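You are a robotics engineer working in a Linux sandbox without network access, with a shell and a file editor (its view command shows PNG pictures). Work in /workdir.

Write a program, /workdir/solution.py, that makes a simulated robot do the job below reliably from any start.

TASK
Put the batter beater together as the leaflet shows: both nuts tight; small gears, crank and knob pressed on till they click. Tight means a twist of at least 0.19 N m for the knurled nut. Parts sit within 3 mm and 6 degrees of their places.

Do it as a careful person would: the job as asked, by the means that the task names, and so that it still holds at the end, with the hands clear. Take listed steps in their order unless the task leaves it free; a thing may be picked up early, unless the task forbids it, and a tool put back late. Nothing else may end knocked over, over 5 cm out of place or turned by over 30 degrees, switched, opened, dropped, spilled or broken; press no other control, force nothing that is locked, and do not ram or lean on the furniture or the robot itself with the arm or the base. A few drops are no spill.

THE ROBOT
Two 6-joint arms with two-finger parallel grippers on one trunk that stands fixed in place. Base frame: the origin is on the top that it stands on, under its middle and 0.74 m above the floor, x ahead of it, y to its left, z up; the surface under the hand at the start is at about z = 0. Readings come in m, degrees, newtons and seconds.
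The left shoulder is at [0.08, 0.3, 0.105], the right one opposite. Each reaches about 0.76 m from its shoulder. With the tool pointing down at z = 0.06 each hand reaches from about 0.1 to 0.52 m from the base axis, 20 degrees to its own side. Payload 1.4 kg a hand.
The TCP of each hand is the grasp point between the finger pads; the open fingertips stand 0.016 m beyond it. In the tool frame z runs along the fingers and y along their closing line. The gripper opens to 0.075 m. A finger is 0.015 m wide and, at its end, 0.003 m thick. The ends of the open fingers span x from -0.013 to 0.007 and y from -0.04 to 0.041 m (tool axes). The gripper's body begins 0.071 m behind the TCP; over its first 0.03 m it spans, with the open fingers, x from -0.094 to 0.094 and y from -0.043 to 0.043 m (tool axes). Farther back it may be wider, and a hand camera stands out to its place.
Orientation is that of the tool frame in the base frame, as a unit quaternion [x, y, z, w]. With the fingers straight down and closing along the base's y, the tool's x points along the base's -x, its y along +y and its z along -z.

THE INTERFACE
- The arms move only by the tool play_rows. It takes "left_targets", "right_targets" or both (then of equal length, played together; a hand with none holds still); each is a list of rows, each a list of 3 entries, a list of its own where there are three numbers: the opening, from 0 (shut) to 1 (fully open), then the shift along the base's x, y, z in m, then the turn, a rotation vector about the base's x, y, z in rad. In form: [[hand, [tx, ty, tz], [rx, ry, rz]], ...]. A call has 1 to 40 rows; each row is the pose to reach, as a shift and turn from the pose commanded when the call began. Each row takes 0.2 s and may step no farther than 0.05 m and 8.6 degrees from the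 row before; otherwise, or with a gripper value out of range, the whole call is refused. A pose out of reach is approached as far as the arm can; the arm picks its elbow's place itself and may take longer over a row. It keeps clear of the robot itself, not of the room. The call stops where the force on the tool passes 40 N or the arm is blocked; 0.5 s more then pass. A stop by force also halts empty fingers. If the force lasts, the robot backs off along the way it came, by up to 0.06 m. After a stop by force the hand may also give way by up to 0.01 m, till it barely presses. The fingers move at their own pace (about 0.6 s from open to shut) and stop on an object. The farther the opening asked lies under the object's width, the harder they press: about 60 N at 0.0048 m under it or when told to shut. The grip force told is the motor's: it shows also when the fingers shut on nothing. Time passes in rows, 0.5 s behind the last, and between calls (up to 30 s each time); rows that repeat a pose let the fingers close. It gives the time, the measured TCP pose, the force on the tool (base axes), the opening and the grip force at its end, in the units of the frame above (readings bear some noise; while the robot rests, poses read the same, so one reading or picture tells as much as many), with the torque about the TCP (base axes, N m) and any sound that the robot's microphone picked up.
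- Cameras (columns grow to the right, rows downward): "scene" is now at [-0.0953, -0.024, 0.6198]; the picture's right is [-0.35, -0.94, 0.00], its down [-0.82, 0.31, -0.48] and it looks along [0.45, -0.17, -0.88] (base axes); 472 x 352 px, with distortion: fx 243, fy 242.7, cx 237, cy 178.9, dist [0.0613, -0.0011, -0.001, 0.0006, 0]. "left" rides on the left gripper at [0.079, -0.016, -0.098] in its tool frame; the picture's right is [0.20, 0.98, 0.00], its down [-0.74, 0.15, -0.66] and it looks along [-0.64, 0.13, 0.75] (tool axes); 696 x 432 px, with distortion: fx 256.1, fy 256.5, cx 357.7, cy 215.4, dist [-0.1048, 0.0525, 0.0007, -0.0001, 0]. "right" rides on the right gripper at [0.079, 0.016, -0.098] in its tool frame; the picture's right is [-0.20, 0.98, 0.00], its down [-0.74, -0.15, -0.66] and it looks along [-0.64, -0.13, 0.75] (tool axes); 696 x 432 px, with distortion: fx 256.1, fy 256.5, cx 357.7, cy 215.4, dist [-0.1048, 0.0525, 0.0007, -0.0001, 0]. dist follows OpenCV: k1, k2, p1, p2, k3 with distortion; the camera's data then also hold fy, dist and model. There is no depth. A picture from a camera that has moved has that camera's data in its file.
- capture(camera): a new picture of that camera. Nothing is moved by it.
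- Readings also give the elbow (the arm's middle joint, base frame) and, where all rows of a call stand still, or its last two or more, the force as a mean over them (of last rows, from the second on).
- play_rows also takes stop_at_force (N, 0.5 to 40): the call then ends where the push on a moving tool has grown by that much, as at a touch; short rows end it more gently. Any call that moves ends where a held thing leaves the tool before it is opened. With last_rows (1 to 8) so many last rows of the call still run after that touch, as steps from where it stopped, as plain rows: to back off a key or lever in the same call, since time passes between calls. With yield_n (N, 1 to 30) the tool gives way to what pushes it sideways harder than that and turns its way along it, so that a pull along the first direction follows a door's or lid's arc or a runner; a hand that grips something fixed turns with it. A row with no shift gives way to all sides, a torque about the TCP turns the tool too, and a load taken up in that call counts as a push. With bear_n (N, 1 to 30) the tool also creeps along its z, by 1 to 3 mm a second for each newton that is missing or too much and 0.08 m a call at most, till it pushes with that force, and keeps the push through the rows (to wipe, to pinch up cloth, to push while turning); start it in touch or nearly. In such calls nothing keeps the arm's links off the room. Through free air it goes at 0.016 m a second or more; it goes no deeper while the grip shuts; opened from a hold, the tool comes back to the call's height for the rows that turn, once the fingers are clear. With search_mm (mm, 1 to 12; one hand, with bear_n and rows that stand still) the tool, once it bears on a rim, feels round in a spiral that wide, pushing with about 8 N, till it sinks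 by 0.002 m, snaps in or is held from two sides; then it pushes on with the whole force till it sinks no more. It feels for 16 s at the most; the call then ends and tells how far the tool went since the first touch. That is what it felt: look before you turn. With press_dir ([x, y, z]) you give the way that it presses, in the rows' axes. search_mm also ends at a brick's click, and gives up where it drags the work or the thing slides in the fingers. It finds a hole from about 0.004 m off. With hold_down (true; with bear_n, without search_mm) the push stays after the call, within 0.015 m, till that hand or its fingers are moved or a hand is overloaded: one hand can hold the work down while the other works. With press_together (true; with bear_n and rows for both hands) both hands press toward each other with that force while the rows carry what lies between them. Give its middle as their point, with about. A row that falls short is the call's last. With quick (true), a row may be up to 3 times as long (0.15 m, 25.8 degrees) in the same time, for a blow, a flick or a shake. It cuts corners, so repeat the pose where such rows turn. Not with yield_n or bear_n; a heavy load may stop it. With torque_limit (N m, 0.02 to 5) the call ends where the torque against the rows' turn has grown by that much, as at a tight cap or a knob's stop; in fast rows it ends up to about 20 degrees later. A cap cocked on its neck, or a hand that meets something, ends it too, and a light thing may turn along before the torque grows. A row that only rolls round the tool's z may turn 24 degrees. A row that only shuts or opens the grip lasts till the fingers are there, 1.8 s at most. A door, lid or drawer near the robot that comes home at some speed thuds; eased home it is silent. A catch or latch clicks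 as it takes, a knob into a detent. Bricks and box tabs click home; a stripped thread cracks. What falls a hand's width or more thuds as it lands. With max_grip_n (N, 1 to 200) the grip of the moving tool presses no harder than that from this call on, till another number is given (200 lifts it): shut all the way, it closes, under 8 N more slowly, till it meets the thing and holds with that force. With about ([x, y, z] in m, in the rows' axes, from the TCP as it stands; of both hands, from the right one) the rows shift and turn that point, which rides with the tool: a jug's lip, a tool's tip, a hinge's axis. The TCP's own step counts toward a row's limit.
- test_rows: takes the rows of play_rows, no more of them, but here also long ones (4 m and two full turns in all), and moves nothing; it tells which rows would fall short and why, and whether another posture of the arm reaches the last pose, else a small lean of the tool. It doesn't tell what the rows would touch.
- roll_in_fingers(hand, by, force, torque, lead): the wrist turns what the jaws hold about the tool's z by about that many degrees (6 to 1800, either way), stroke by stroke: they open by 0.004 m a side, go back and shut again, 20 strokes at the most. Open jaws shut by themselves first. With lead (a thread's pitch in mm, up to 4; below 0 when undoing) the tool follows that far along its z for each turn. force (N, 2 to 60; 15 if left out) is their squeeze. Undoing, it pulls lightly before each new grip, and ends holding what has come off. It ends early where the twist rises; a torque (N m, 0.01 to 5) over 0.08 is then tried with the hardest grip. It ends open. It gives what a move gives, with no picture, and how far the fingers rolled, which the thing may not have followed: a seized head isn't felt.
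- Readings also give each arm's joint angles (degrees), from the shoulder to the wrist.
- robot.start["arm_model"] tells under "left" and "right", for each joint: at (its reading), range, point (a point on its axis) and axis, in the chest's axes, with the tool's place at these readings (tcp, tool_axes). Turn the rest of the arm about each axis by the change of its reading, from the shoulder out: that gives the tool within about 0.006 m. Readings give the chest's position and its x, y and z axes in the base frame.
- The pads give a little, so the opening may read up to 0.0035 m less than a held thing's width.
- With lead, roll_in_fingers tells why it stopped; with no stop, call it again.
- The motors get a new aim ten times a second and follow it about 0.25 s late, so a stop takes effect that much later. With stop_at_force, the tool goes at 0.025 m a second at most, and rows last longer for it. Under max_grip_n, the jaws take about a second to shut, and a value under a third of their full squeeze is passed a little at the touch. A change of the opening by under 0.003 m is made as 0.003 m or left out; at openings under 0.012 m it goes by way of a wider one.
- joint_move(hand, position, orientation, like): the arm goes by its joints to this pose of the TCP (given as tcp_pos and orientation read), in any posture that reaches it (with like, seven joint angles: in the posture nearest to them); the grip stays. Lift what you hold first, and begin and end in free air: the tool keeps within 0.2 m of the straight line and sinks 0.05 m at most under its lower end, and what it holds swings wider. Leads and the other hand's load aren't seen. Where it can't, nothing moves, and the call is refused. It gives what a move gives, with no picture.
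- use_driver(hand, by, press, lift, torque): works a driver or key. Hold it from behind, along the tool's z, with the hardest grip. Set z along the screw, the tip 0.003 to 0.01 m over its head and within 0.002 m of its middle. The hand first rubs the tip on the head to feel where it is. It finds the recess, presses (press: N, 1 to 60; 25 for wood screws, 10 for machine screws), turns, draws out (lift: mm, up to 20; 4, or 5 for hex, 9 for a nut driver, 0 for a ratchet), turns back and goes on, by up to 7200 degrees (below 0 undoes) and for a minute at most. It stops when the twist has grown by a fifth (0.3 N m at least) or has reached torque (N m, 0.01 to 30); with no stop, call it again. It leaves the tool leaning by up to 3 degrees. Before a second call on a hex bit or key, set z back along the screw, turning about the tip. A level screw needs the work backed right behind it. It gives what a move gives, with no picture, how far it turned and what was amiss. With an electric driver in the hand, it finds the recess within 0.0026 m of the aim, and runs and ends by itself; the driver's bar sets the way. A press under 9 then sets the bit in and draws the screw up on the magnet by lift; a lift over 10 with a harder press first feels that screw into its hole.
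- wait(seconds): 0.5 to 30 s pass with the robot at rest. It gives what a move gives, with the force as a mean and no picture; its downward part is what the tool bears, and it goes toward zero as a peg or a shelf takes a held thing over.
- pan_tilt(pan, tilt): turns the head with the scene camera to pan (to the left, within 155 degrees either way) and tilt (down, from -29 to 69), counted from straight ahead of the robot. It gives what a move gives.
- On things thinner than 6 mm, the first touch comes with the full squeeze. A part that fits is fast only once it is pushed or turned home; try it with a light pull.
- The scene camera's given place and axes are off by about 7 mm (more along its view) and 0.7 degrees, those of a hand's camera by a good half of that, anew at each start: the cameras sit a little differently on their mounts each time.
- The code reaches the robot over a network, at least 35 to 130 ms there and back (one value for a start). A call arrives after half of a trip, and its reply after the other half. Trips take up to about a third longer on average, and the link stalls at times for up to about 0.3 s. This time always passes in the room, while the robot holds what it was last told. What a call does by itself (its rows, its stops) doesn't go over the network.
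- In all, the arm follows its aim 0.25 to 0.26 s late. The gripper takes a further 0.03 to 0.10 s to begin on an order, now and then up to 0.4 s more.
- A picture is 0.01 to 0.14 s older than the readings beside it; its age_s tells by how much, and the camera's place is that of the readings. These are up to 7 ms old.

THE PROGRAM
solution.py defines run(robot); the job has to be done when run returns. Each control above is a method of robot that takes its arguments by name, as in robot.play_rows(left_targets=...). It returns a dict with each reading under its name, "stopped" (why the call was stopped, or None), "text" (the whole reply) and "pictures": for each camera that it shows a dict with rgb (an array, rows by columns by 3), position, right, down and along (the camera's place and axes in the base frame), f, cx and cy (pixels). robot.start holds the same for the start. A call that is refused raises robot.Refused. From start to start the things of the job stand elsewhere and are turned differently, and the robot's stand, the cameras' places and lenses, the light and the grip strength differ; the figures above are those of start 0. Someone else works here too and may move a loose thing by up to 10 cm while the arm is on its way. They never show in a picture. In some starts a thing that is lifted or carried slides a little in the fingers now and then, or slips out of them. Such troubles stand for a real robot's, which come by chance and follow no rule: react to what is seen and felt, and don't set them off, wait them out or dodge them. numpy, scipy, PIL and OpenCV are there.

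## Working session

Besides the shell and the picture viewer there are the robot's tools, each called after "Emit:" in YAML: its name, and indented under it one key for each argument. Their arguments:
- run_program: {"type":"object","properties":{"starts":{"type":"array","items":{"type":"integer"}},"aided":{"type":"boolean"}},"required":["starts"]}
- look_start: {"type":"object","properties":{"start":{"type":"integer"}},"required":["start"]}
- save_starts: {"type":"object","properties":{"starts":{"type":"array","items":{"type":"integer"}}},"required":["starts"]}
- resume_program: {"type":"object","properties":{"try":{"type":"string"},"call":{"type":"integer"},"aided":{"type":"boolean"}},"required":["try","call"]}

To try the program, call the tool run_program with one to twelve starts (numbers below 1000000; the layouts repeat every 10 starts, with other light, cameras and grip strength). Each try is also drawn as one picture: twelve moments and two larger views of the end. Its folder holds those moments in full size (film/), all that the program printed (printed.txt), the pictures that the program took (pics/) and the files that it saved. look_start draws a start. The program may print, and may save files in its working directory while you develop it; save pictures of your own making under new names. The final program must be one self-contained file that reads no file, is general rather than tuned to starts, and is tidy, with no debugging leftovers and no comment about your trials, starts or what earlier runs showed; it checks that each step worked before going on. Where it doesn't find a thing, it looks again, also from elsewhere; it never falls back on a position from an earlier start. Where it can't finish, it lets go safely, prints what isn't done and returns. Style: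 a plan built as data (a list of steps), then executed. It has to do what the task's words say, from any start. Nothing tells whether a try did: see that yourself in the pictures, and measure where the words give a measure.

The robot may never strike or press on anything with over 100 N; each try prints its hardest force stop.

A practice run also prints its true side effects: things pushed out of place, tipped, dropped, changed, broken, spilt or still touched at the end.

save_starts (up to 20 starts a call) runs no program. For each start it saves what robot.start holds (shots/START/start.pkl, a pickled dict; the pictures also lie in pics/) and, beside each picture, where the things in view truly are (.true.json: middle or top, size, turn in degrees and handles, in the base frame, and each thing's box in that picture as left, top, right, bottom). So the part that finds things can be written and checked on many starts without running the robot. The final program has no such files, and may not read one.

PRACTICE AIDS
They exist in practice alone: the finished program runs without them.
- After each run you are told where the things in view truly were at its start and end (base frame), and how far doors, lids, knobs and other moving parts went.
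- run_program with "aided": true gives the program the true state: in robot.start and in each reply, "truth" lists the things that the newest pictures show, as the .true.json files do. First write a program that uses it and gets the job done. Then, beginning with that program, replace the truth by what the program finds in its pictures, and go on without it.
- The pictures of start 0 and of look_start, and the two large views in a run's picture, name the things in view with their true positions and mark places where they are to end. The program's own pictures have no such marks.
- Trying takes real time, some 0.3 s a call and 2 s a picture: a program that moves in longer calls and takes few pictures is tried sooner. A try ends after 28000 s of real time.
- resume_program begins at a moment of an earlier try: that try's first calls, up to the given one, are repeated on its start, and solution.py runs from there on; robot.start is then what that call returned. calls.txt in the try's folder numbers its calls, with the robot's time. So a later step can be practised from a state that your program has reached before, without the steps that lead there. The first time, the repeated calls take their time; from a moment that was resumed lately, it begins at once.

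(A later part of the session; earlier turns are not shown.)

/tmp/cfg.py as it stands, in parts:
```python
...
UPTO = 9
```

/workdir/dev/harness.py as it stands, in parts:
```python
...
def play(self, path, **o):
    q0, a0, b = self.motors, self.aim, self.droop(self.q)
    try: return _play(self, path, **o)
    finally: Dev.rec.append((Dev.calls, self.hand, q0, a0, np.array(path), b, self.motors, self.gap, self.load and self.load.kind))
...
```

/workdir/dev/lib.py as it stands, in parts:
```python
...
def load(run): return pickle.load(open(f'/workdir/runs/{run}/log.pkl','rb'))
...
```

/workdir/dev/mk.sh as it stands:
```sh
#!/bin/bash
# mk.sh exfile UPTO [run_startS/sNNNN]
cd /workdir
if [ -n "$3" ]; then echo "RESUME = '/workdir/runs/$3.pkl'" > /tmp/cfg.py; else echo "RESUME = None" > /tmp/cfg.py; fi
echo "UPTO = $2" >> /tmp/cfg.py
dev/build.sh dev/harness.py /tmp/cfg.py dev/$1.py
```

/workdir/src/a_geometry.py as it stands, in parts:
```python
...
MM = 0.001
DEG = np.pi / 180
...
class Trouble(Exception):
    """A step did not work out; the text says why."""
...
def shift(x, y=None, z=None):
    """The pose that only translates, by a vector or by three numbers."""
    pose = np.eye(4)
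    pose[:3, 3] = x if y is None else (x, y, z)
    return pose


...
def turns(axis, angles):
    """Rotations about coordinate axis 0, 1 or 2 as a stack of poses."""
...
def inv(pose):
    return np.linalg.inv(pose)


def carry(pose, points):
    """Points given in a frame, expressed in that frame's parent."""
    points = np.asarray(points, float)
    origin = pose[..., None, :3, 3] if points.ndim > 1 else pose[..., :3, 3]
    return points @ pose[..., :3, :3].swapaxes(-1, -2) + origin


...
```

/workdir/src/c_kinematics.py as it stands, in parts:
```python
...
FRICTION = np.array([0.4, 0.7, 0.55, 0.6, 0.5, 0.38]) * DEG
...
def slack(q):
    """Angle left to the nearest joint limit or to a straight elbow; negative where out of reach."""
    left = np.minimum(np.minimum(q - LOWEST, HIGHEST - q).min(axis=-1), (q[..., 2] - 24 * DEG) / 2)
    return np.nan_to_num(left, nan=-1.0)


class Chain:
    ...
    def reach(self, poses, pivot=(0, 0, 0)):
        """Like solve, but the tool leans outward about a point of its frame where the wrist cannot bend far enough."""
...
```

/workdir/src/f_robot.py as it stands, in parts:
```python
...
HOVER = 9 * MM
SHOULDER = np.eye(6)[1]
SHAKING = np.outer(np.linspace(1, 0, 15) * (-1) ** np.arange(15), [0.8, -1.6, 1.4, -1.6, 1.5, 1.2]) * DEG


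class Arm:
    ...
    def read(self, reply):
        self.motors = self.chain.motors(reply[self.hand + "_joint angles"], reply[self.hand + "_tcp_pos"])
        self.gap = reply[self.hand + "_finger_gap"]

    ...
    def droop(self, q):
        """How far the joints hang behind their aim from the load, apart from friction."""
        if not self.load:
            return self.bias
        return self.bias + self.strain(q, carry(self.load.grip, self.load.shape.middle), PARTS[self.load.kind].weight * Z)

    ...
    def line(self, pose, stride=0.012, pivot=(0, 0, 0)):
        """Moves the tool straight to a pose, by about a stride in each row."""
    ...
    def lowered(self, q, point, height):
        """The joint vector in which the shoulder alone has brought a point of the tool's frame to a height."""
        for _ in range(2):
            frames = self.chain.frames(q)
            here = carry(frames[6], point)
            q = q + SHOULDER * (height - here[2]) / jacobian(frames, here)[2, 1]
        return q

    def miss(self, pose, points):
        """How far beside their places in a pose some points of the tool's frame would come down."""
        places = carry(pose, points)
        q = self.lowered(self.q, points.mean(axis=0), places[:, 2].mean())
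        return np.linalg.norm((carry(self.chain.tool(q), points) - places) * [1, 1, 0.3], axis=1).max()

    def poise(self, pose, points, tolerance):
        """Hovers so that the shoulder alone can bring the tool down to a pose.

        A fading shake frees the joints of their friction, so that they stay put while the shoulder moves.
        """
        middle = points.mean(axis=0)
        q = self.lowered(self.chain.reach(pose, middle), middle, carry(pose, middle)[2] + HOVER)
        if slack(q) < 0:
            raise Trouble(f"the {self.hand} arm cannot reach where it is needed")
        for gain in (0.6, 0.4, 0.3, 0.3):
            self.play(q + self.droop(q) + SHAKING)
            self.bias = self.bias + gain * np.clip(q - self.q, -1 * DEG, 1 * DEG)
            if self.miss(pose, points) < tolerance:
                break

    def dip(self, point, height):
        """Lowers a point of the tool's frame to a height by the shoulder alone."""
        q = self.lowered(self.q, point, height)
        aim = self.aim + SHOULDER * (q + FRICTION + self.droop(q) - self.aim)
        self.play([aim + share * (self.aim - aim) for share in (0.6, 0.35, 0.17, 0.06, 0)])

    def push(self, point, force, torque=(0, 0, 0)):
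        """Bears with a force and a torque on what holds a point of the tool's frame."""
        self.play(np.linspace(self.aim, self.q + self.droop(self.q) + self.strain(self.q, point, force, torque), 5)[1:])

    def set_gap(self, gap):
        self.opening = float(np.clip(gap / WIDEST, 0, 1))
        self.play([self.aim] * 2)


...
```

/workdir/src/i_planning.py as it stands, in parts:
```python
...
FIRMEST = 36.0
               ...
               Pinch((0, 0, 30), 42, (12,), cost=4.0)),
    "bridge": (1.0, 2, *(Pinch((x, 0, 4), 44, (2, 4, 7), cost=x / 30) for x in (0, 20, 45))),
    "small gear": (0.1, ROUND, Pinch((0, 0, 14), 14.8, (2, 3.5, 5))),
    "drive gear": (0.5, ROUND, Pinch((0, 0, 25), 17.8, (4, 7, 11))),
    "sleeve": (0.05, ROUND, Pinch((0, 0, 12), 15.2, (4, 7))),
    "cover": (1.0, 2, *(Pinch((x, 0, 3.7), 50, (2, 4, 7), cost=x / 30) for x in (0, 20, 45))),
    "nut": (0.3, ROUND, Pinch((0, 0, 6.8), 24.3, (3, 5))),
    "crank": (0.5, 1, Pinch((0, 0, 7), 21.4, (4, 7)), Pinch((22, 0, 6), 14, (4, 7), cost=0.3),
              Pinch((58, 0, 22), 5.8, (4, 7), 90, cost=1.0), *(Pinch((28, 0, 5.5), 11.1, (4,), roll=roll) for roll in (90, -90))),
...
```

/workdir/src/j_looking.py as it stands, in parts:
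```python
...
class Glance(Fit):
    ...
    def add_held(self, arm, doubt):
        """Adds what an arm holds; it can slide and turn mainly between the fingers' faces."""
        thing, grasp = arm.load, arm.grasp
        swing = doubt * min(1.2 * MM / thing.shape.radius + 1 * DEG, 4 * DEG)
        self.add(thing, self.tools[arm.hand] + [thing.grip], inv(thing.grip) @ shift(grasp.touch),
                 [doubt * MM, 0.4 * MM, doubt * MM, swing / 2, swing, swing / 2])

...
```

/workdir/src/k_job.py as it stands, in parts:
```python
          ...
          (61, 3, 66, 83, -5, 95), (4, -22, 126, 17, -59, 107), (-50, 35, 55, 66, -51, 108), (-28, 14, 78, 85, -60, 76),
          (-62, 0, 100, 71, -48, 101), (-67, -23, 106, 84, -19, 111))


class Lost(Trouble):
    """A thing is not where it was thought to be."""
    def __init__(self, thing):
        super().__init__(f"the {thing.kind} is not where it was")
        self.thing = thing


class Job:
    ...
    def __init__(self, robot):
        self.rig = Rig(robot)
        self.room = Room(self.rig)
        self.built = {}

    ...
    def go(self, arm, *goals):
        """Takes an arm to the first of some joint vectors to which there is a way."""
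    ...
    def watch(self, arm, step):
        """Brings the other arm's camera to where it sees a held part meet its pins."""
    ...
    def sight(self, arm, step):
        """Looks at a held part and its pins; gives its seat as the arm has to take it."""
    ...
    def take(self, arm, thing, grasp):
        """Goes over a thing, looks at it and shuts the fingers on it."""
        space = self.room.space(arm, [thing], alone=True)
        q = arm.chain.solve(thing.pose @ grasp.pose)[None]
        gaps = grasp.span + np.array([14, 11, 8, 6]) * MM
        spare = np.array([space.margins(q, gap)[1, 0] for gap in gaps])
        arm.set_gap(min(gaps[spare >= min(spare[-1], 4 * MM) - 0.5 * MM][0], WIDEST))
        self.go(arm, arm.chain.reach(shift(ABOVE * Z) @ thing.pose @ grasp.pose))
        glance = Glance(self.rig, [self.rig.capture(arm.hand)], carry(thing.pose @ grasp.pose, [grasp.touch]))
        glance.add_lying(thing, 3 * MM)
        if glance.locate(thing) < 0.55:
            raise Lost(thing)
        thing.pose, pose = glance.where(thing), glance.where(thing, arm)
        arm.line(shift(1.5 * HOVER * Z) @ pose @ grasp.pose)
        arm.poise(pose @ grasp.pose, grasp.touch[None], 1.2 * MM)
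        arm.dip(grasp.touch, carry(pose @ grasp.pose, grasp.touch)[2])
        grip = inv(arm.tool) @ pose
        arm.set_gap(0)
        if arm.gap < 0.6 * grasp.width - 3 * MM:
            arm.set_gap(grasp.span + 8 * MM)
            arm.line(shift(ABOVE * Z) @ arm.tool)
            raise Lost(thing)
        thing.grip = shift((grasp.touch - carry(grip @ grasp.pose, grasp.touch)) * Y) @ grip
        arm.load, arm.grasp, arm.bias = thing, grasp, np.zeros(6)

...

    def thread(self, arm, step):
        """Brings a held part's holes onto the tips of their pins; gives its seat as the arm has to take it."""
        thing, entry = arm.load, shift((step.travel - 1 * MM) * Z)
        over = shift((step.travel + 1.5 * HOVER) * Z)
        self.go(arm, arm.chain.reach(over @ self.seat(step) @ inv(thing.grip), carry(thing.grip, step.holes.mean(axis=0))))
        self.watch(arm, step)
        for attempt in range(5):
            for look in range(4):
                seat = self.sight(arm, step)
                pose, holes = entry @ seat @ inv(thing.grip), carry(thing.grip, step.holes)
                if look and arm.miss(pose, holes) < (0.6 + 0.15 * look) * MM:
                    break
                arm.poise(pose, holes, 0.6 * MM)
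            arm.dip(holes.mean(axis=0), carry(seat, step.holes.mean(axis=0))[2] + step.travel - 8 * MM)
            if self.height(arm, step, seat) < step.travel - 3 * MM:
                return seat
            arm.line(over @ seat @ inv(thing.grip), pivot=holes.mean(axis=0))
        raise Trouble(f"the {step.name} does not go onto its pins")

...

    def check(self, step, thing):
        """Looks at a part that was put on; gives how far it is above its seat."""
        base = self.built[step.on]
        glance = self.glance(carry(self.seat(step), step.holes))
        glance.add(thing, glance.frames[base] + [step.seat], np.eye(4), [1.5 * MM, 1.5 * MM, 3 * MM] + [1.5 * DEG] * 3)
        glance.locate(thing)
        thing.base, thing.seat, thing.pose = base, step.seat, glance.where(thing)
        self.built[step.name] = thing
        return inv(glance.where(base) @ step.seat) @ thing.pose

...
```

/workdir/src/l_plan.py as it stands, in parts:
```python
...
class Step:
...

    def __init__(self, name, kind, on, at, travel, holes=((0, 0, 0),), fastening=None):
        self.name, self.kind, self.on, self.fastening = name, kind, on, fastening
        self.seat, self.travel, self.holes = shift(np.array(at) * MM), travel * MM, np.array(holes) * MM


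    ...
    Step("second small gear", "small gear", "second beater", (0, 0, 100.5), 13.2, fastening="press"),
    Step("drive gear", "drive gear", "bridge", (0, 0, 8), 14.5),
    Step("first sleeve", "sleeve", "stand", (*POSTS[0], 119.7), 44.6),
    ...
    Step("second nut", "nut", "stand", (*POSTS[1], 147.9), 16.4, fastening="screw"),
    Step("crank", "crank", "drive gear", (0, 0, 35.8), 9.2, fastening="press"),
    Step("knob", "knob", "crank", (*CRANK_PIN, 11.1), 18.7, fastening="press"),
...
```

View /workdir/start0/pics/000_scene.png

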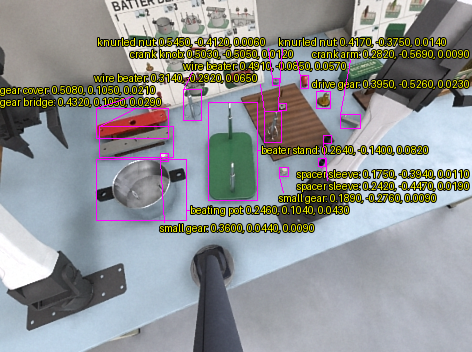

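```bash
cd /workdir
python3 - <<'E'
import re
p='src/f_robot.py'; s=open(p).read()
s=s.replace('''SHAKING = np.outer(np.linspace(1, 0, 15) * (-1) ** np.arange(15), [0.8, -1.6, 1.4, -1.6, 1.5, 1.2]) * DEG
''','''SHAKING = np.outer(np.linspace(1, 0, 15) * (-1) ** np.arange(15), [0.8, -1.6, 1.4, -1.6, 1.5, 1.2]) * DEG
RUBBING = SHAKING * [1.5, 0.7, 0.8, 1.15, 1.15, 1.15]
''')
s=s.replace('''        for gain in (0.6, 0.4, 0.3, 0.3):''','''        for gain in (0.6, 0.4, 0.3):''')
s=s.replace('''    def dip(self, point, height):
        """Lowers a point of the tool's frame to a height by the shoulder alone."""
        q = self.lowered(self.q, point, height)
        aim = self.aim + SHOULDER * (q + FRICTION + self.droop(q) - self.aim)
        self.play([aim + share * (self.aim - aim) for share in (0.6, 0.35, 0.17, 0.06, 0)])
''','''    def dip(self, point, height, tries=1):
        """Lowers a point of the tool's frame to a height by the shoulder alone."""
        q = self.lowered(self.q, point, height)
        aim = self.aim + SHOULDER * (q + FRICTION + self.droop(q) - self.aim)
        for _ in range(tries):
            self.play([aim + share * (self.aim - aim) for share in (0.6, 0.35, 0.17, 0.06, 0)])
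            if carry(self.tool, point)[2] < height + 1.2 * MM:
                break
            aim = self.aim + 0.8 * (self.lowered(self.q, point, height) - self.q)

    def rub(self, pose, pivot, twist=0.0):
        """Shakes the tool about a pose beyond what it bears on, twisting to and fro round an upright through a point."""
        place = carry(pose, pivot)
        swings = turns(2, twist * np.sin(np.linspace(0, 2 * np.pi, len(RUBBING))))
        q = self.chain.reach(shift(place) @ swings @ shift(-place) @ pose, pivot)
        if (slack(q) < -1.5 * DEG).any():
            raise Trouble(f"the {self.hand} arm has no room to feel for a fit")
        self.play(q + self.droop(q[-1]) + RUBBING)
''')
open(p,'w').write(s)

p='src/i_planning.py'; s=open(p).read()
s=s.replace('"bridge": (1.0,','"bridge": (1.7,').replace('"drive gear": (0.5,','"drive gear": (1.2,').replace('"crank": (0.5,','"crank": (0.9,').replace('"nut": (0.3,','"nut": (0.4,')
open(p,'w').write(s)

p='src/j_looking.py'; s=open(p).read()
s=s.replace('swing = doubt * min(1.2 * MM / thing.shape.radius + 1 * DEG, 4 * DEG)','swing = doubt * min(1 * MM / thing.shape.radius + 0.7 * DEG, 1.6 * DEG)')
open(p,'w').write(s)

p='src/k_job.py'; s=open(p).read()
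s=s.replace('''        arm.dip(grasp.touch, carry(pose @ grasp.pose, grasp.touch)[2])
        grip = inv(arm.tool) @ pose
        arm.set_gap(0)
''','''        arm.dip(grasp.touch, carry(pose @ grasp.pose, grasp.touch)[2], 3)
        arm.set_gap(0)
        grip = inv(arm.tool) @ pose
''')
a=s.index('    def thread(self'); b=s.index('    def check(self')
s=s[:a]+'''    def astray(self, arm, step, seat):
        """How far a held part's holes are beside the lines of their pins."""
        return np.linalg.norm((carry(arm.tool @ arm.load.grip, step.holes) - carry(seat, step.holes))[:, :2], axis=1).max()

    def thread(self, arm, step):
        """Brings a held part's holes onto the tips of their pins; gives its seat as the arm has to take it."""
        thing, middle = arm.load, step.holes.mean(axis=0)
        over = shift((step.travel + 1.5 * HOVER) * Z)
        self.go(arm, arm.chain.reach(over @ self.seat(step) @ inv(thing.grip), carry(thing.grip, middle)))
        self.watch(arm, step)
        for feeling in FEELING:
            for look in range(3):
                seat = self.sight(arm, step)
                pose, holes = shift((step.travel - 1 * MM) * Z) @ seat @ inv(thing.grip), carry(thing.grip, step.holes)
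                if look and arm.miss(pose, holes) < 1.3 * MM:
                    break
                arm.poise(pose, holes, 0.9 * MM)
            pivot = carry(thing.grip, middle)
            arm.dip(pivot, carry(seat, middle)[2] + step.travel - 8 * MM)
            for offset in feeling:
                if self.height(arm, step, seat) < step.travel - step.bite:
                    break
                arm.rub(shift(offset) @ pose, pivot)
            if self.height(arm, step, seat) < step.travel - step.bite and self.astray(arm, step, seat) < 4.5 * MM:
                return seat
            arm.line(over @ seat @ inv(thing.grip), pivot=pivot)
        raise Trouble(f"the {step.name} does not go onto its pins")

    def lower(self, arm, step, seat):
        """Slides a held part down its pins till it rests, and rubs it on where it catches."""
        grip, catches = arm.load.grip, 0
        pivot, height = carry(grip, step.holes.mean(axis=0)), self.height(arm, step, seat)
        while height > 2.5 * MM:
            aim = max(height - 22 * MM, -5 * MM)
            arm.line(shift(aim * Z) @ seat @ inv(grip), 5 * MM, pivot)
            height = self.height(arm, step, seat)
            while height > aim + 7.5 * MM:
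                if catches == 8:
                    raise Trouble(f"the {step.name} catches above its seat")
                catches += 1
                arm.rub(shift((height - 5 * MM) * Z) @ seat @ inv(grip), pivot, step.twist * (-1) ** catches)
                height, before = self.height(arm, step, seat), height
                if height < before - 2.5 * MM:
                    break

    def press(self, arm, step, seat):
        """Presses a held part down harder and harder till it clicks."""
        hole = carry(arm.load.grip, step.holes[0])
        for force in np.linspace(6, FIRMEST, 7):
            arm.push(hole, -force * Z)
            if "snap" in self.rig.heard or "click" in self.rig.heard:
                return
        raise Trouble(f"the {step.name} does not click")

'''+s[b:]
s=s.replace('''          (-62, 0, 100, 71, -48, 101), (-67, -23, 106, 84, -19, 111))
''','''          (-62, 0, 100, 71, -48, 101), (-67, -23, 106, 84, -19, 111))
FEELING = [np.array([(0, 0, -6), (0, 0, -8)] + [(x, y, -7) for x, y in offsets]) * MM
           for offsets in ([], [(3, 0), (-3, 0), (0, 3), (0, -3)], [(4, 4), (-4, -4), (-4, 4), (4, -4)])]
''')
open(p,'w').write(s)

p='src/l_plan.py'; s=open(p).read()
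s=s.replace('''    def __init__(self, name, kind, on, at, travel, holes=((0, 0, 0),), fastening=None):
        self.name, self.kind, self.on, self.fastening = name, kind, on, fastening
        self.seat, self.travel, self.holes = shift(np.array(at) * MM), travel * MM, np.array(holes) * MM
''','''    def __init__(self, name, kind, on, at, travel, holes=((0, 0, 0),), fastening=None, bite=4, twist=0, bearing=0):
        self.name, self.kind, self.on, self.fastening = name, kind, on, fastening
        self.seat, self.holes = shift(np.array(at) * MM) @ turns(2, bearing * DEG), np.array(holes) * MM
        self.travel, self.bite, self.twist = travel * MM, bite * MM, twist * DEG
''')
s=s.replace('(0, 0, 8), 14.5)','(0, 0, 8), 14.5, bite=3, twist=20)').replace('9.2, fastening="press")','9.2, fastening="press", bite=3, bearing=8)')
open(p,'w').write(s)
E
sed -i "s/^wrap_(Arm, 'dip'.*/wrap_(Arm, 'dip', lambda s, r, n, b, pt, h, *a: say(f'  dip {n}x left {mm(carry(s.tool, pt)[2] - h)} dq {(s.q - b)\/DEG}'), lambda s, pt, h, *a: s.q)\nwrap_(Arm, 'rub', lambda s, r, n, b, pose, pt, *a: say(f'  rub {a} off {mm(carry(s.tool, pt) - carry(pose, pt))}'))/" dev/harness.py
dev/mk.sh ex10 10
```

```text
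(no output)
```

Emit:
run_program:
  starts: [0,1,2,3,7,8,9]
  aided: true

```text
start 0: the program ran to its end; ended at 378 s after 185 calls; force stops 1, the hardest at 40 N; side effects: bb pinion0 is still touched; picture: runs/018_start0/film.png
truly, at the start (base frame, m): beater stand middle [0.264, -0.14, 0.082], turned -18.0 degrees; beating pot middle [0.246, 0.104, 0.043], turned -92.0 degrees; gear bridge middle [0.432, 0.105, 0.029], turned -90.0 degrees; drive gear middle [0.395, -0.526, 0.023], turned -6.0 degrees; gear cover middle [0.508, 0.105, 0.021], turned -90.0 degrees; wire beater middle [0.314, -0.292, 0.065], turned 141.0 degrees; spacer sleeve middle [0.175, -0.394, 0.011], turned -179.0 degrees; wire beater middle [0.491, -0.085, 0.057], turned 42.0 degrees; spacer sleeve middle [0.242, -0.447, 0.019], turned 54.0 degrees; crank arm middle [0.282, -0.569, 0.009], turned 34.0 degrees; crank knob middle [0.503, -0.505, 0.012], turned -98.0 degrees; small gear middle [0.36, 0.044, 0.009], turned 173.0 degrees; knurled nut middle [0.417, -0.375, 0.014], turned -174.0 degrees; small gear middle [0.189, -0.276, 0.009], turned 15.0 degrees; knurled nut middle [0.545, -0.412, 0.006], turned -141.0 degrees; short divider middle [0.288, -0.652, 0.051], turned 0.0 degrees
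truly, at the end (base frame, m): beater stand middle [0.264, -0.14, 0.082], turned -18.0 degrees; beating pot middle [0.263, -0.141, 0.059], turned -18.0 degrees; gear bridge middle [0.264, -0.14, 0.123], turned -18.0 degrees; drive gear middle [0.395, -0.526, 0.023], turned -6.0 degrees; gear cover middle [0.508, 0.105, 0.021], turned -90.0 degrees; wire beater middle [0.295, -0.151, 0.077], turned 180.0 degrees; spacer sleeve middle [0.175, -0.394, 0.011], turned -179.0 degrees; wire beater middle [0.232, -0.131, 0.077], turned 98.0 degrees; spacer sleeve middle [0.242, -0.447, 0.019], turned 54.0 degrees; crank arm middle [0.282, -0.569, 0.009], turned 34.0 degrees; crank knob middle [0.503, -0.505, 0.012], turned -98.0 degrees; small gear middle [0.362, 0.043, 0.01], turned -175.0 degrees; knurled nut middle [0.417, -0.375, 0.014], turned -174.0 degrees; small gear middle [0.189, -0.276, 0.009], turned 15.0 degrees; knurled nut middle [0.545, -0.412, 0.006], turned -141.0 degrees; plate rest middle [0.47, 0.105, 0.009], turned -90.0 degrees
failed

start 1: the program ran to its end; ended at 857 s after 385 calls; force stops 0; side effects: bb cover is still touched; picture: runs/018_start1/film.png
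truly, at the start (base frame, m): beater stand middle [0.319, -0.069, 0.082], turned -88.0 degrees; beating pot middle [0.271, 0.236, 0.043], turned -119.0 degrees; gear bridge middle [0.432, 0.155, 0.029], turned -90.0 degrees; drive gear middle [0.488, -0.143, 0.023], turned -82.0 degrees; gear cover middle [0.508, 0.155, 0.021], turned -90.0 degrees; wire beater middle [0.359, -0.479, 0.057], turned -35.0 degrees; spacer sleeve middle [0.496, -0.01, 0.011], turned -13.0 degrees; wire beater middle [0.49, -0.48, 0.057], turned -90.0 degrees; spacer sleeve middle [0.461, -0.022, 0.011], turned 178.0 degrees; crank arm middle [0.299, -0.283, 0.017], turned 18.0 degrees; crank knob middle [0.273, -0.392, 0.02], turned 3.0 degrees; small gear middle [0.193, -0.224, 0.009], turned 82.0 degrees; knurled nut middle [0.431, -0.487, 0.006], turned 161.0 degrees; small gear middle [0.154, -0.032, 0.009], turned -40.0 degrees; knurled nut middle [0.202, -0.364, 0.006], turned 43.0 degrees; short divider middle [0.288, -0.602, 0.051], turned 0.0 degrees
truly, at the end (base frame, m): beater stand middle [0.319, -0.069, 0.082], turned -88.0 degrees; beating pot middle [0.32, -0.069, 0.059], turned -88.0 degrees; gear bridge middle [0.32, -0.069, 0.123], turned -88.0 degrees; drive gear middle [0.32, -0.069, 0.142], turned -78.0 degrees; gear cover middle [0.316, -0.072, 0.18], turned -90.0 degrees; wire beater middle [0.321, -0.101, 0.077], turned 30.0 degrees; spacer sleeve middle [0.315, 0.022, 0.13], turned -24.0 degrees; wire beater middle [0.319, -0.037, 0.077], turned -41.0 degrees; spacer sleeve middle [0.323, -0.16, 0.13], turned 123.0 degrees; crank arm middle [0.299, -0.283, 0.017], turned 18.0 degrees; crank knob middle [0.273, -0.392, 0.02], turned 3.0 degrees; small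 gear middle [0.319, -0.037, 0.13], turned 20.0 degrees; knurled nut middle [0.431, -0.487, 0.006], turned 161.0 degrees; small gear middle [0.32, -0.102, 0.13], turned -99.0 degrees; knurled nut middle [0.202, -0.364, 0.006], turned 43.0 degrees; beater parts board middle [0.373, -0.318, 0.018], turned -90.0 degrees
failed

start 2: the program ran to its end; ended at 453 s after 222 calls; force stops 0; side effects: bb pinion0 is still touched; picture: runs/018_start2/film.png
truly, at the start (base frame, m): beater stand middle [0.309, -0.079, 0.082], turned -90.0 degrees; beating pot middle [0.246, 0.171, 0.043], turned -11.0 degrees; gear bridge middle [0.432, 0.105, 0.029], turned -90.0 degrees; drive gear middle [0.441, -0.222, 0.023], turned -166.0 degrees; gear cover middle [0.508, 0.105, 0.021], turned -90.0 degrees; wire beater middle [0.449, -0.139, 0.057], turned -89.0 degrees; spacer sleeve middle [0.293, -0.525, 0.011], turned 84.0 degrees; wire beater middle [0.457, -0.058, 0.057], turned -38.0 degrees; spacer sleeve middle [0.43, -0.474, 0.019], turned -136.0 degrees; crank arm middle [0.355, -0.443, 0.017], turned 124.0 degrees; crank knob middle [0.246, -0.444, 0.02], turned 147.0 degrees; small gear middle [0.387, -0.298, 0.017], turned 93.0 degrees; knurled nut middle [0.186, -0.017, 0.006], turned 168.0 degrees; small gear middle [0.538, -0.465, 0.009], turned 103.0 degrees; knurled nut middle [0.157, -0.315, 0.006], turned 172.0 degrees; short divider middle [0.288, -0.652, 0.051], turned 0.0 degrees
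truly, at the end (base frame, m): beater stand middle [0.309, -0.079, 0.082], turned -90.0 degrees; beating pot middle [0.31, -0.079, 0.059], turned -90.0 degrees; gear bridge middle [0.31, -0.079, 0.123], turned -90.0 degrees; drive gear middle [0.441, -0.222, 0.023], turned -166.0 degrees; gear cover middle [0.508, 0.105, 0.021], turned -90.0 degrees; wire beater middle [0.31, -0.046, 0.077], turned -93.0 degrees; spacer sleeve middle [0.293, -0.525, 0.011], turned 84.0 degrees; wire beater middle [0.31, -0.111, 0.077], turned -35.0 degrees; spacer sleeve middle [0.43, -0.474, 0.019], turned -136.0 degrees; crank arm middle [0.356, -0.442, 0.017], turned 124.0 degrees; crank knob middle [0.246, -0.444, 0.02], turned 146.0 degrees; small gear middle [0.389, -0.3, 0.061], turned 92.0 degrees; knurled nut middle [0.186, -0.017, 0.006], turned 168.0 degrees; small gear middle [0.31, -0.046, 0.13], turned 138.0 degrees; knurled nut middle [0.157, -0.315, 0.006], turned 172.0 degrees; beater parts board middle [0.364, -0.378, 0.018], turned -92.0 degrees
failed

start 3: the program ran to its end; ended at 202 s after 100 calls; force stops 0; side effects: bb pot is still touched; picture: runs/018_start3/film.png
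truly, at the start (base frame, m): beater stand middle [0.214, 0.025, 0.082], turned 14.0 degrees; beating pot middle [0.263, 0.284, 0.043], turned 103.0 degrees; gear bridge middle [0.432, 0.205, 0.029], turned -90.0 degrees; drive gear middle [0.575, -0.344, 0.023], turned 75.0 degrees; gear cover middle [0.508, 0.205, 0.021], turned -90.0 degrees; wire beater middle [0.149, -0.119, 0.057], turned -126.0 degrees; spacer sleeve middle [0.409, 0.018, 0.011], turned 77.0 degrees; wire beater middle [0.319, -0.173, 0.065], turned -34.0 degrees; spacer sleeve middle [0.122, -0.256, 0.011], turned -73.0 degrees; crank arm middle [0.219, -0.437, 0.009], turned 29.0 degrees; crank knob middle [0.175, -0.249, 0.012], turned -72.0 degrees; small gear middle [0.428, -0.372, 0.017], turned 21.0 degrees; knurled nut middle [0.487, -0.051, 0.006], turned 0.0 degrees; small gear middle [0.366, -0.36, 0.017], turned 57.0 degrees; knurled nut middle [0.412, -0.329, 0.014], turned -76.0 degrees; beater parts board middle [0.373, -0.268, 0.018], turned -90.0 degrees
truly, at the end (base frame, m): beater stand middle [0.214, 0.025, 0.082], turned 14.0 degrees; beating pot middle [0.165, 0.215, 0.274], turned 41.0 degrees; gear bridge middle [0.432, 0.205, 0.029], turned -90.0 degrees; gear cover middle [0.508, 0.205, 0.021], turned -90.0 degrees; wire beater middle [0.149, -0.119, 0.057], turned -126.0 degrees; wire beater middle [0.319, -0.173, 0.065], turned -34.0 degrees; spacer sleeve middle [0.122, -0.256, 0.011], turned -73.0 degrees; crank arm middle [0.219, -0.437, 0.009], turned 29.0 degrees; crank knob middle [0.175, -0.249, 0.012], turned -72.0 degrees; plate rest middle [0.47, 0.205, 0.009], turned -90.0 degrees
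failed

start 7: the program ran to its end; ended at 429 s after 197 calls; force stops 0; side effects: bb pinion0 is still touched; picture: runs/018_start7/film.png
truly, at the start (base frame, m): beater stand middle [0.324, 0.128, 0.082], turned -88.0 degrees; beating pot middle [0.279, 0.458, 0.043], turned -62.0 degrees; gear bridge middle [0.432, 0.355, 0.029], turned -90.0 degrees; drive gear middle [0.145, 0.042, 0.023], turned 47.0 degrees; gear cover middle [0.508, 0.355, 0.021], turned -90.0 degrees; wire beater middle [0.457, -0.03, 0.065], turned -117.0 degrees; spacer sleeve middle [0.469, -0.214, 0.019], turned -16.0 degrees; wire beater middle [0.301, -0.145, 0.065], turned 110.0 degrees; spacer sleeve middle [0.178, -0.24, 0.011], turned 51.0 degrees; crank arm middle [0.139, 0.127, 0.009], turned 154.0 degrees; crank knob middle [0.295, -0.229, 0.017], turned -118.0 degrees; small gear middle [0.219, 0.025, 0.009], turned -66.0 degrees; knurled nut middle [0.434, 0.216, 0.006], turned 7.0 degrees; small gear middle [0.414, -0.272, 0.009], turned -120.0 degrees; knurled nut middle [0.123, -0.117, 0.006], turned -168.0 degrees; plate rest middle [0.47, 0.355, 0.009], turned -90.0 degrees
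truly, at the end (base frame, m): beater stand middle [0.324, 0.128, 0.082], turned -88.0 degrees; beating pot middle [0.324, 0.128, 0.059], turned -88.0 degrees; gear bridge middle [0.323, 0.128, 0.123], turned 92.0 degrees; drive gear middle [0.145, 0.042, 0.023], turned 47.0 degrees; wire beater middle [0.323, 0.16, 0.077], turned -107.0 degrees; spacer sleeve middle [0.469, -0.214, 0.019], turned -16.0 degrees; wire beater middle [0.325, 0.095, 0.077], turned 126.0 degrees; spacer sleeve middle [0.178, -0.24, 0.011], turned 51.0 degrees; crank arm middle [0.139, 0.127, 0.009], turned 154.0 degrees; crank knob middle [0.295, -0.229, 0.017], turned -118.0 degrees; small gear middle [0.218, 0.022, 0.054], turned -66.0 degrees; small gear middle [0.414, -0.272, 0.009], turned -120.0 degrees; knurled nut middle [0.123, -0.117, 0.006], turned -168.0 degrees; beater parts board middle [0.373, -0.118, 0.018], turned -90.0 degrees; short divider middle [0.288, -0.444, 0.051], turned 0.0 degrees; short divider middle [0.288, -0.486, 0.051], turned 0.0 degrees
failed

start 8: the program ran to its end; ended at 171 s after 87 calls; force stops 0; side effects: bb pot is still touched; picture: runs/018_start8/film.png
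truly, at the start (base frame, m): beater stand middle [0.318, 0.24, 0.082], turned -90.0 degrees; beating pot middle [0.218, 0.493, 0.043], turned 148.0 degrees; gear bridge middle [0.432, 0.455, 0.029], turned -90.0 degrees; drive gear middle [0.15, 0.033, 0.023], turned -37.0 degrees; gear cover middle [0.508, 0.455, 0.021], turned -90.0 degrees; wire beater middle [0.457, 0.275, 0.057], turned 69.0 degrees; spacer sleeve middle [0.214, 0.259, 0.011], turned 162.0 degrees; wire beater middle [0.459, 0.166, 0.057], turned 8.0 degrees; spacer sleeve middle [0.205, 0.321, 0.011], turned -13.0 degrees; crank arm middle [0.187, -0.175, 0.009], turned 76.0 degrees; crank knob middle [0.36, 0.108, 0.012], turned 73.0 degrees; small gear middle [0.474, -0.178, 0.009], turned -46.0 degrees; knurled nut middle [0.3, 0.002, 0.014], turned -39.0 degrees; small gear middle [0.297, -0.199, 0.009], turned -94.0 degrees; knurled nut middle [0.615, -0.079, 0.006], turned -55.0 degrees; long divider middle [0.373, -0.365, 0.051], turned -90.0 degrees
truly, at the end (base frame, m): beater stand middle [0.318, 0.24, 0.082], turned -90.0 degrees; beating pot middle [0.321, 0.238, 0.064], turned 90.0 degrees; gear bridge middle [0.432, 0.455, 0.029], turned -90.0 degrees; drive gear middle [0.15, 0.033, 0.023], turned -37.0 degrees; gear cover middle [0.508, 0.455, 0.021], turned -90.0 degrees; wire beater middle [0.457, 0.275, 0.057], turned 69.0 degrees; spacer sleeve middle [0.214, 0.259, 0.011], turned 162.0 degrees; wire beater middle [0.459, 0.166, 0.057], turned 8.0 degrees; spacer sleeve middle [0.205, 0.321, 0.011], turned -13.0 degrees; crank arm middle [0.187, -0.175, 0.009], turned 76.0 degrees; crank knob middle [0.36, 0.108, 0.012], turned 73.0 degrees; small gear middle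 [0.474, -0.178, 0.009], turned -46.0 degrees; knurled nut middle [0.3, 0.002, 0.014], turned -39.0 degrees; small gear middle [0.297, -0.199, 0.009], turned -94.0 degrees; beater parts board middle [0.373, -0.018, 0.018], turned -90.0 degrees; plate rest middle [0.47, 0.455, 0.009], turned -90.0 degrees
failed

start 9: the program did not end by itself; ended at 128 s after 62 calls; force stops 0; side effects: bb pot is still touched; picture: runs/018_start9/film.png
truly, at the start (base frame, m): beater stand middle [0.322, 0.138, 0.082], turned -93.0 degrees; beating pot middle [0.247, 0.387, 0.043], turned 19.0 degrees; gear bridge middle [0.432, 0.355, 0.029], turned -90.0 degrees; drive gear middle [0.146, 0.117, 0.023], turned 90.0 degrees; gear cover middle [0.508, 0.355, 0.021], turned -90.0 degrees; wire beater middle [0.099, 0.045, 0.057], turned -109.0 degrees; spacer sleeve middle [0.439, 0.076, 0.011], turned 23.0 degrees; wire beater middle [0.24, -0.16, 0.065], turned -12.0 degrees; spacer sleeve middle [0.34, -0.166, 0.019], turned 63.0 degrees; crank arm middle [0.143, -0.112, 0.009], turned 150.0 degrees; crank knob middle [0.503, -0.126, 0.02], turned 27.0 degrees; small gear middle [0.484, 0.137, 0.009], turned -18.0 degrees; knurled nut middle [0.399, -0.22, 0.014], turned -78.0 degrees; small gear middle [0.411, -0.159, 0.017], turned -80.0 degrees; knurled nut middle [0.207, 0.096, 0.006], turned 0.0 degrees; plate rest middle [0.47, 0.355, 0.009], turned -90.0 degrees
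truly, at the end (base frame, m): beater stand middle [0.322, 0.138, 0.082], turned -93.0 degrees; beating pot middle [0.319, 0.14, 0.149], turned -91.0 degrees; gear bridge middle [0.432, 0.355, 0.029], turned -90.0 degrees; drive gear middle [0.146, 0.117, 0.023], turned 90.0 degrees; gear cover middle [0.508, 0.355, 0.021], turned -90.0 degrees; wire beater middle [0.099, 0.045, 0.057], turned -109.0 degrees; spacer sleeve middle [0.439, 0.076, 0.011], turned 23.0 degrees; wire beater middle [0.24, -0.16, 0.065], turned -12.0 degrees; spacer sleeve middle [0.34, -0.166, 0.019], turned 63.0 degrees; crank arm middle [0.143, -0.112, 0.009], turned 150.0 degrees; crank knob middle [0.503, -0.126, 0.02], turned 27.0 degrees; small gear middle [0.484, 0.137, 0.009], turned -18.0 degrees; knurled nut middle [0.399, -0.22, 0.014], turned -78.0 degrees; small gear middle [0.411, -0.159, 0.017], turned -80.0 degrees; knurled nut middle [0.207, 0.096, 0.006], turned 0.0 degrees; short divider middle [0.288, -0.486, 0.051], turned 0.0 degrees
```

```bash
cd /workdir; for s in 0 1 2 3 7 8 9; do echo "== $s"; tail -22 runs/018_start$s/log.txt | grep -v '^ *\(File\|\^\|~\|return\|r = \|Traceback\)' | cut -c1-170 | tail -13; done; cat runs/018_start9/printed.txt | tail
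```

```text
== 0
    arm = self.fetch(step)
    self.lift(way.arm)
    arm.line(shift(ABOVE * Z) @ arm.tool)
    self.move(path)
    self.play(aims, **options)
    try: return _play(self, path, **o)
    raise Trouble(f"the {self.hand} arm was stopped: {stopped}")
<run_path>.Trouble: the right arm was stopped: stopped in row 2 (right hand): the force on the tool passed its limit at 40 N (the readings are from after the stop); the c

[185 t378 r676] SAVED 
== 1
[382 t848 r1354]   rub () off [2.9 5.2 7.9]
[382 t848 r1354]   height 24.5 of 23.8 [-1.2 -1.2 23.7] [ 0.8 -0.5  0.2]
[383 t852 r1362]   rub () off [ 3.  -2.8  6.5]
[383 t852 r1362]   height 24.8 of 23.8 [-1.3 -1.1 22.3] [ 0.7 -1.5  0. ]
[384 t856 r1369]   rub () off [-3.9  5.1  8.3]
[384 t856 r1369]   height 24.5 of 23.8 [-1.2 -0.  24.1] [-0.6 -0.3  0.3]
[385 t857 r1371] Traceback (most recent call last):
    if step.name not in job.built: say('STEP', step.name); job.attempt(step); save(job, step.name)
    seat = self.thread(arm, step)
    raise Trouble(f"the {step.name} does not go onto its pins")
<run_path>.Trouble: the cover does not go onto its pins

[385 t857 r1371] SAVED 
== 2
[216 t444 r758]   glance small gear 1.20 moved [ 1.6  0.1 -0. ] [-0.4  0.1  0. ] cams r[-0.3 -0.   0.1] | 
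[218 t449 r761]   poise 1x miss 2.7 -> 0.8 h [7.6] bias [-0.1  -0.15 -0.    0.01 -0.01  0.03]
[219 t451 r762]   dip 1x left -1.4 dq [ 0.12  1.7  -0.07  0.22  0.01 -0.  ]
[220 t452 r764]   took gap 13.3 off [0.7 0.  1.1] [0.  0.1 0.1]
[222 t453 r766]   glance small gear 0.44 moved [-2.2 -0.1 -1.8] [ 0.1  1.5 -0. ] cams r[0. 0. 0.] | 
[222 t453 r766] Traceback (most recent call last):
    if step.name not in job.built: say('STEP', step.name); job.attempt(step); save(job, step.name)
    arm = self.fetch(step)
    self.lift(way.arm)
    raise Lost(thing)
<run_path>.Lost: the small gear is not where it was

[222 t453 r766] SAVED 
== 3
[100 t202 r548] Traceback (most recent call last):
    if step.name not in job.built: say('STEP', step.name); job.attempt(step); save(job, step.name)
    seat = self.thread(arm, step)
    arm.rub(shift(offset) @ pose, pivot)
    self.play(q + self.droop(q[-1]) + RUBBING)
    try: return _play(self, path, **o)
    raise Trouble(f"the {self.hand} arm was stopped: {stopped}")
<run_path>.Trouble: the right arm was stopped: stopped in row 16 (right hand): the arm was blocked; the commanded pose is now the measured one

[100 t202 r548] SAVED 
== 7
[191 t420 r734]   glance small gear 0.99 moved [ 0.5 -0.8 -0.1] [-0.3  0.8  0. ] cams l[-0.   0.   0.3] | 
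[193 t425 r736]   poise 1x miss 5.3 -> 0.5 h [8.4] bias [ 0.01 -0.09  0.04 -0.07 -0.1  -0.15]
[194 t426 r737]   dip 1x left -0.1 dq [-0.39  1.65 -0.1   0.13 -0.24 -0.11]
[195 t428 r738]   took gap 13.1 off [-0.9 -0.  -0.7] [-0.  -0.4 -0.2]
[197 t429 r741]   glance small gear 0.32 moved [-0.6 -0.  -0.2] [-0.1 -0.2  0. ] cams l[0. 0. 0.] | 
[197 t429 r741] Traceback (most recent call last):
    if step.name not in job.built: say('STEP', step.name); job.attempt(step); save(job, step.name)
    arm = self.fetch(step)
    self.lift(way.arm)
    raise Lost(thing)
<run_path>.Lost: the small gear is not where it was

[197 t429 r741] SAVED 
== 8
[85 t163 r513]   rub (0.0,) off [ 2.6 -0.5  4.5]
[85 t163 r513]   height 6.2 of 80.8 [-0.7 -3.6  5.9] [-0.9  0.2  0.1]
[86 t167 r518]   rub (-0.0,) off [ 2.7 -1.   4.6]
[86 t167 r518]   height 6.0 of 80.8 [-1.  -3.8  5.8] [-0.9  0.1 -0.1]
[87 t171 r523]   rub (0.0,) off [ 2.7 -0.7  4.8]
[87 t171 r523]   height 6.3 of 80.8 [-1.  -3.8  5.8] [-0.9  0.4  0. ]
[87 t171 r523] Traceback (most recent call last):
    if step.name not in job.built: say('STEP', step.name); job.attempt(step); save(job, step.name)
    {None: self.lower, "press": self.press}[step.fastening](arm, step, seat)
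    raise Trouble(f"the {step.name} catches above its seat")
<run_path>.Trouble: the pot catches above its seat

[87 t171 r523] SAVED 
== 9
[52 t80 r268] SAVED survey
[52 t80 r268] lacks []
[52 t80 r268] STEP pot
[52 t80 r269] TAKE pot left p20 w2.0 at [241.1 391.2  42. ] up 1.00
[55 t113 r288]   glance pot 1.14 moved [ 0.5 -0.3  0.1] [ 0.1  0.1 -0.3] cams l[-0.  -0.1 -0.3] | 
[57 t118 r291]   poise 1x miss 2.1 -> 0.4 h [8.7] bias [ 0.01 -0.07  0.01 -0.03  0.08 -0.03]
[58 t119 r292]   dip 1x left -1.0 dq [-0.06  2.87  0.08 -0.05  0.14 -0.01]
[59 t121 r294]   took gap 2.4 off [-1.4 -0.  -1.1] [-0.  -0.6 -0.2]
[61 t122 r296]   glance pot 0.97 moved [ 1.4 -0.  -1.9] [-1.3 -1.7  0.7] cams l[0. 0. 0.] | 
```

```bash
cd /workdir; tail -5 runs/018_start9/calls.txt; ls -la runs/018_start9 | head -20; dmesg 2>/dev/null | tail -5; free -m; cat /sys/fs/cgroup/memory.events 2>/dev/null; cat /sys/fs/cgroup/memory.peak /sys/fs/cgroup/memory.max 2>/dev/null; ps aux | head -20
```

```text
58 119.4 s play_rows
59 120.6 s play_rows
60 121.9 s play_rows
61 122.0 s capture
62 128.3 s play_rows
total 3660
drwxr-xr-x  4 agent agent    4096 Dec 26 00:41 .
drwxr-xr-x 41 agent agent    4096 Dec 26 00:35 ..
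-rw-r--r--  1 agent agent    1184 Jan  1  1970 calls.txt
drwxr-xr-x  2 agent agent    4096 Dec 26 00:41 film
-rw-r--r--  1 agent agent 1351566 Jan  1  1970 film.png
-rw-r--r--  1 agent agent   44301 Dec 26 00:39 g0055_pot.jpg
-rw-r--r--  1 agent agent   38816 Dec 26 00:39 g0061_pot.jpg
-rw-r--r--  1 agent agent     569 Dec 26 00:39 log.txt
drwxr-xr-x  2 agent agent    4096 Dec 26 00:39 pics
-rw-r--r--  1 agent agent       0 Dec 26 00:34 printed.txt
-rw-r--r--  1 agent agent    9059 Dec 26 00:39 rec.pkl
-rw-r--r--  1 agent agent 2154679 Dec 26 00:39 s0052.pkl
-rw-r--r--  1 agent agent  113068 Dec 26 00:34 solution.py
               total        used        free      shared  buff/cache   available
Mem:            3984         349        3516          13         340        3634
Swap:              0           0           0
USER       PID %CPU %MEM    VSZ   RSS TTY      STAT START   TIME COMMAND
root         1  0.3  0.3  67128 14652 ?        S<Ll Dec25   0:49 /process_api --firecracker-init --addr 0.0.0.0:2024 --max-ws-buffer-size 32768 --block-local-connections --log-vsock-port 5002 --control-vsock-port 5001 --listen-vsock-port 2024 --tcp-readiness-only --auth-required
root         2  0.0  0.0      0     0 ?        S    Dec25   0:00 [kthreadd]
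root         3  0.0  0.0      0     0 ?        S    Dec25   0:00 [pool_workqueue_release]
root         4  0.0  0.0      0     0 ?        I<   Dec25   0:00 [kworker/R-rcu_gp]
root         5  0.0  0.0      0     0 ?        I<   Dec25   0:00 [kworker/R-sync_wq]
root         6  0.0  0.0      0     0 ?        I<   Dec25   0:00 [kworker/R-kvfree_rcu_reclaim]
root         7  0.0  0.0      0     0 ?        I<   Dec25   0:00 [kworker/R-slub_flushwq]
root         8  0.0  0.0      0     0 ?        I<   Dec25   0:00 [kworker/R-netns]
root        10  0.0  0.0      0     0 ?        I<   Dec25   0:00 [kworker/0:0H-kblockd]
root        13  0.0  0.0      0     0 ?        I<   Dec25   0:00 [kworker/R-mm_percpu_wq]
root        14  0.0  0.0      0     0 ?        S    Dec25   0:00 [ksoftirqd/0]
root        15  0.0  0.0      0     0 ?        I    Dec25   0:02 [rcu_preempt]
root        16  0.0  0.0      0     0 ?        S    Dec25   0:00 [rcu_exp_par_gp_kthread_worker/0]
root        17  0.0  0.0      0     0 ?        S    Dec25   0:00 [rcu_exp_gp_kthread_worker]
root        18  0.0  0.0      0     0 ?        S    Dec25   0:00 [migration/0]
root        19  0.0  0.0      0     0 ?        I<   Dec25   0:00 [kworker/R-vmap_drain]
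root        20  0.0  0.0      0     0 ?        I<   Dec25   0:00 [kworker/R-vmap_drain_helpers]
root        21  0.0  0.0      0     0 ?        S    Dec25   0:00 [cpuhp/0]
root        22  0.0  0.0      0     0 ?        S    Dec25   0:00 [cpuhp/1]
```

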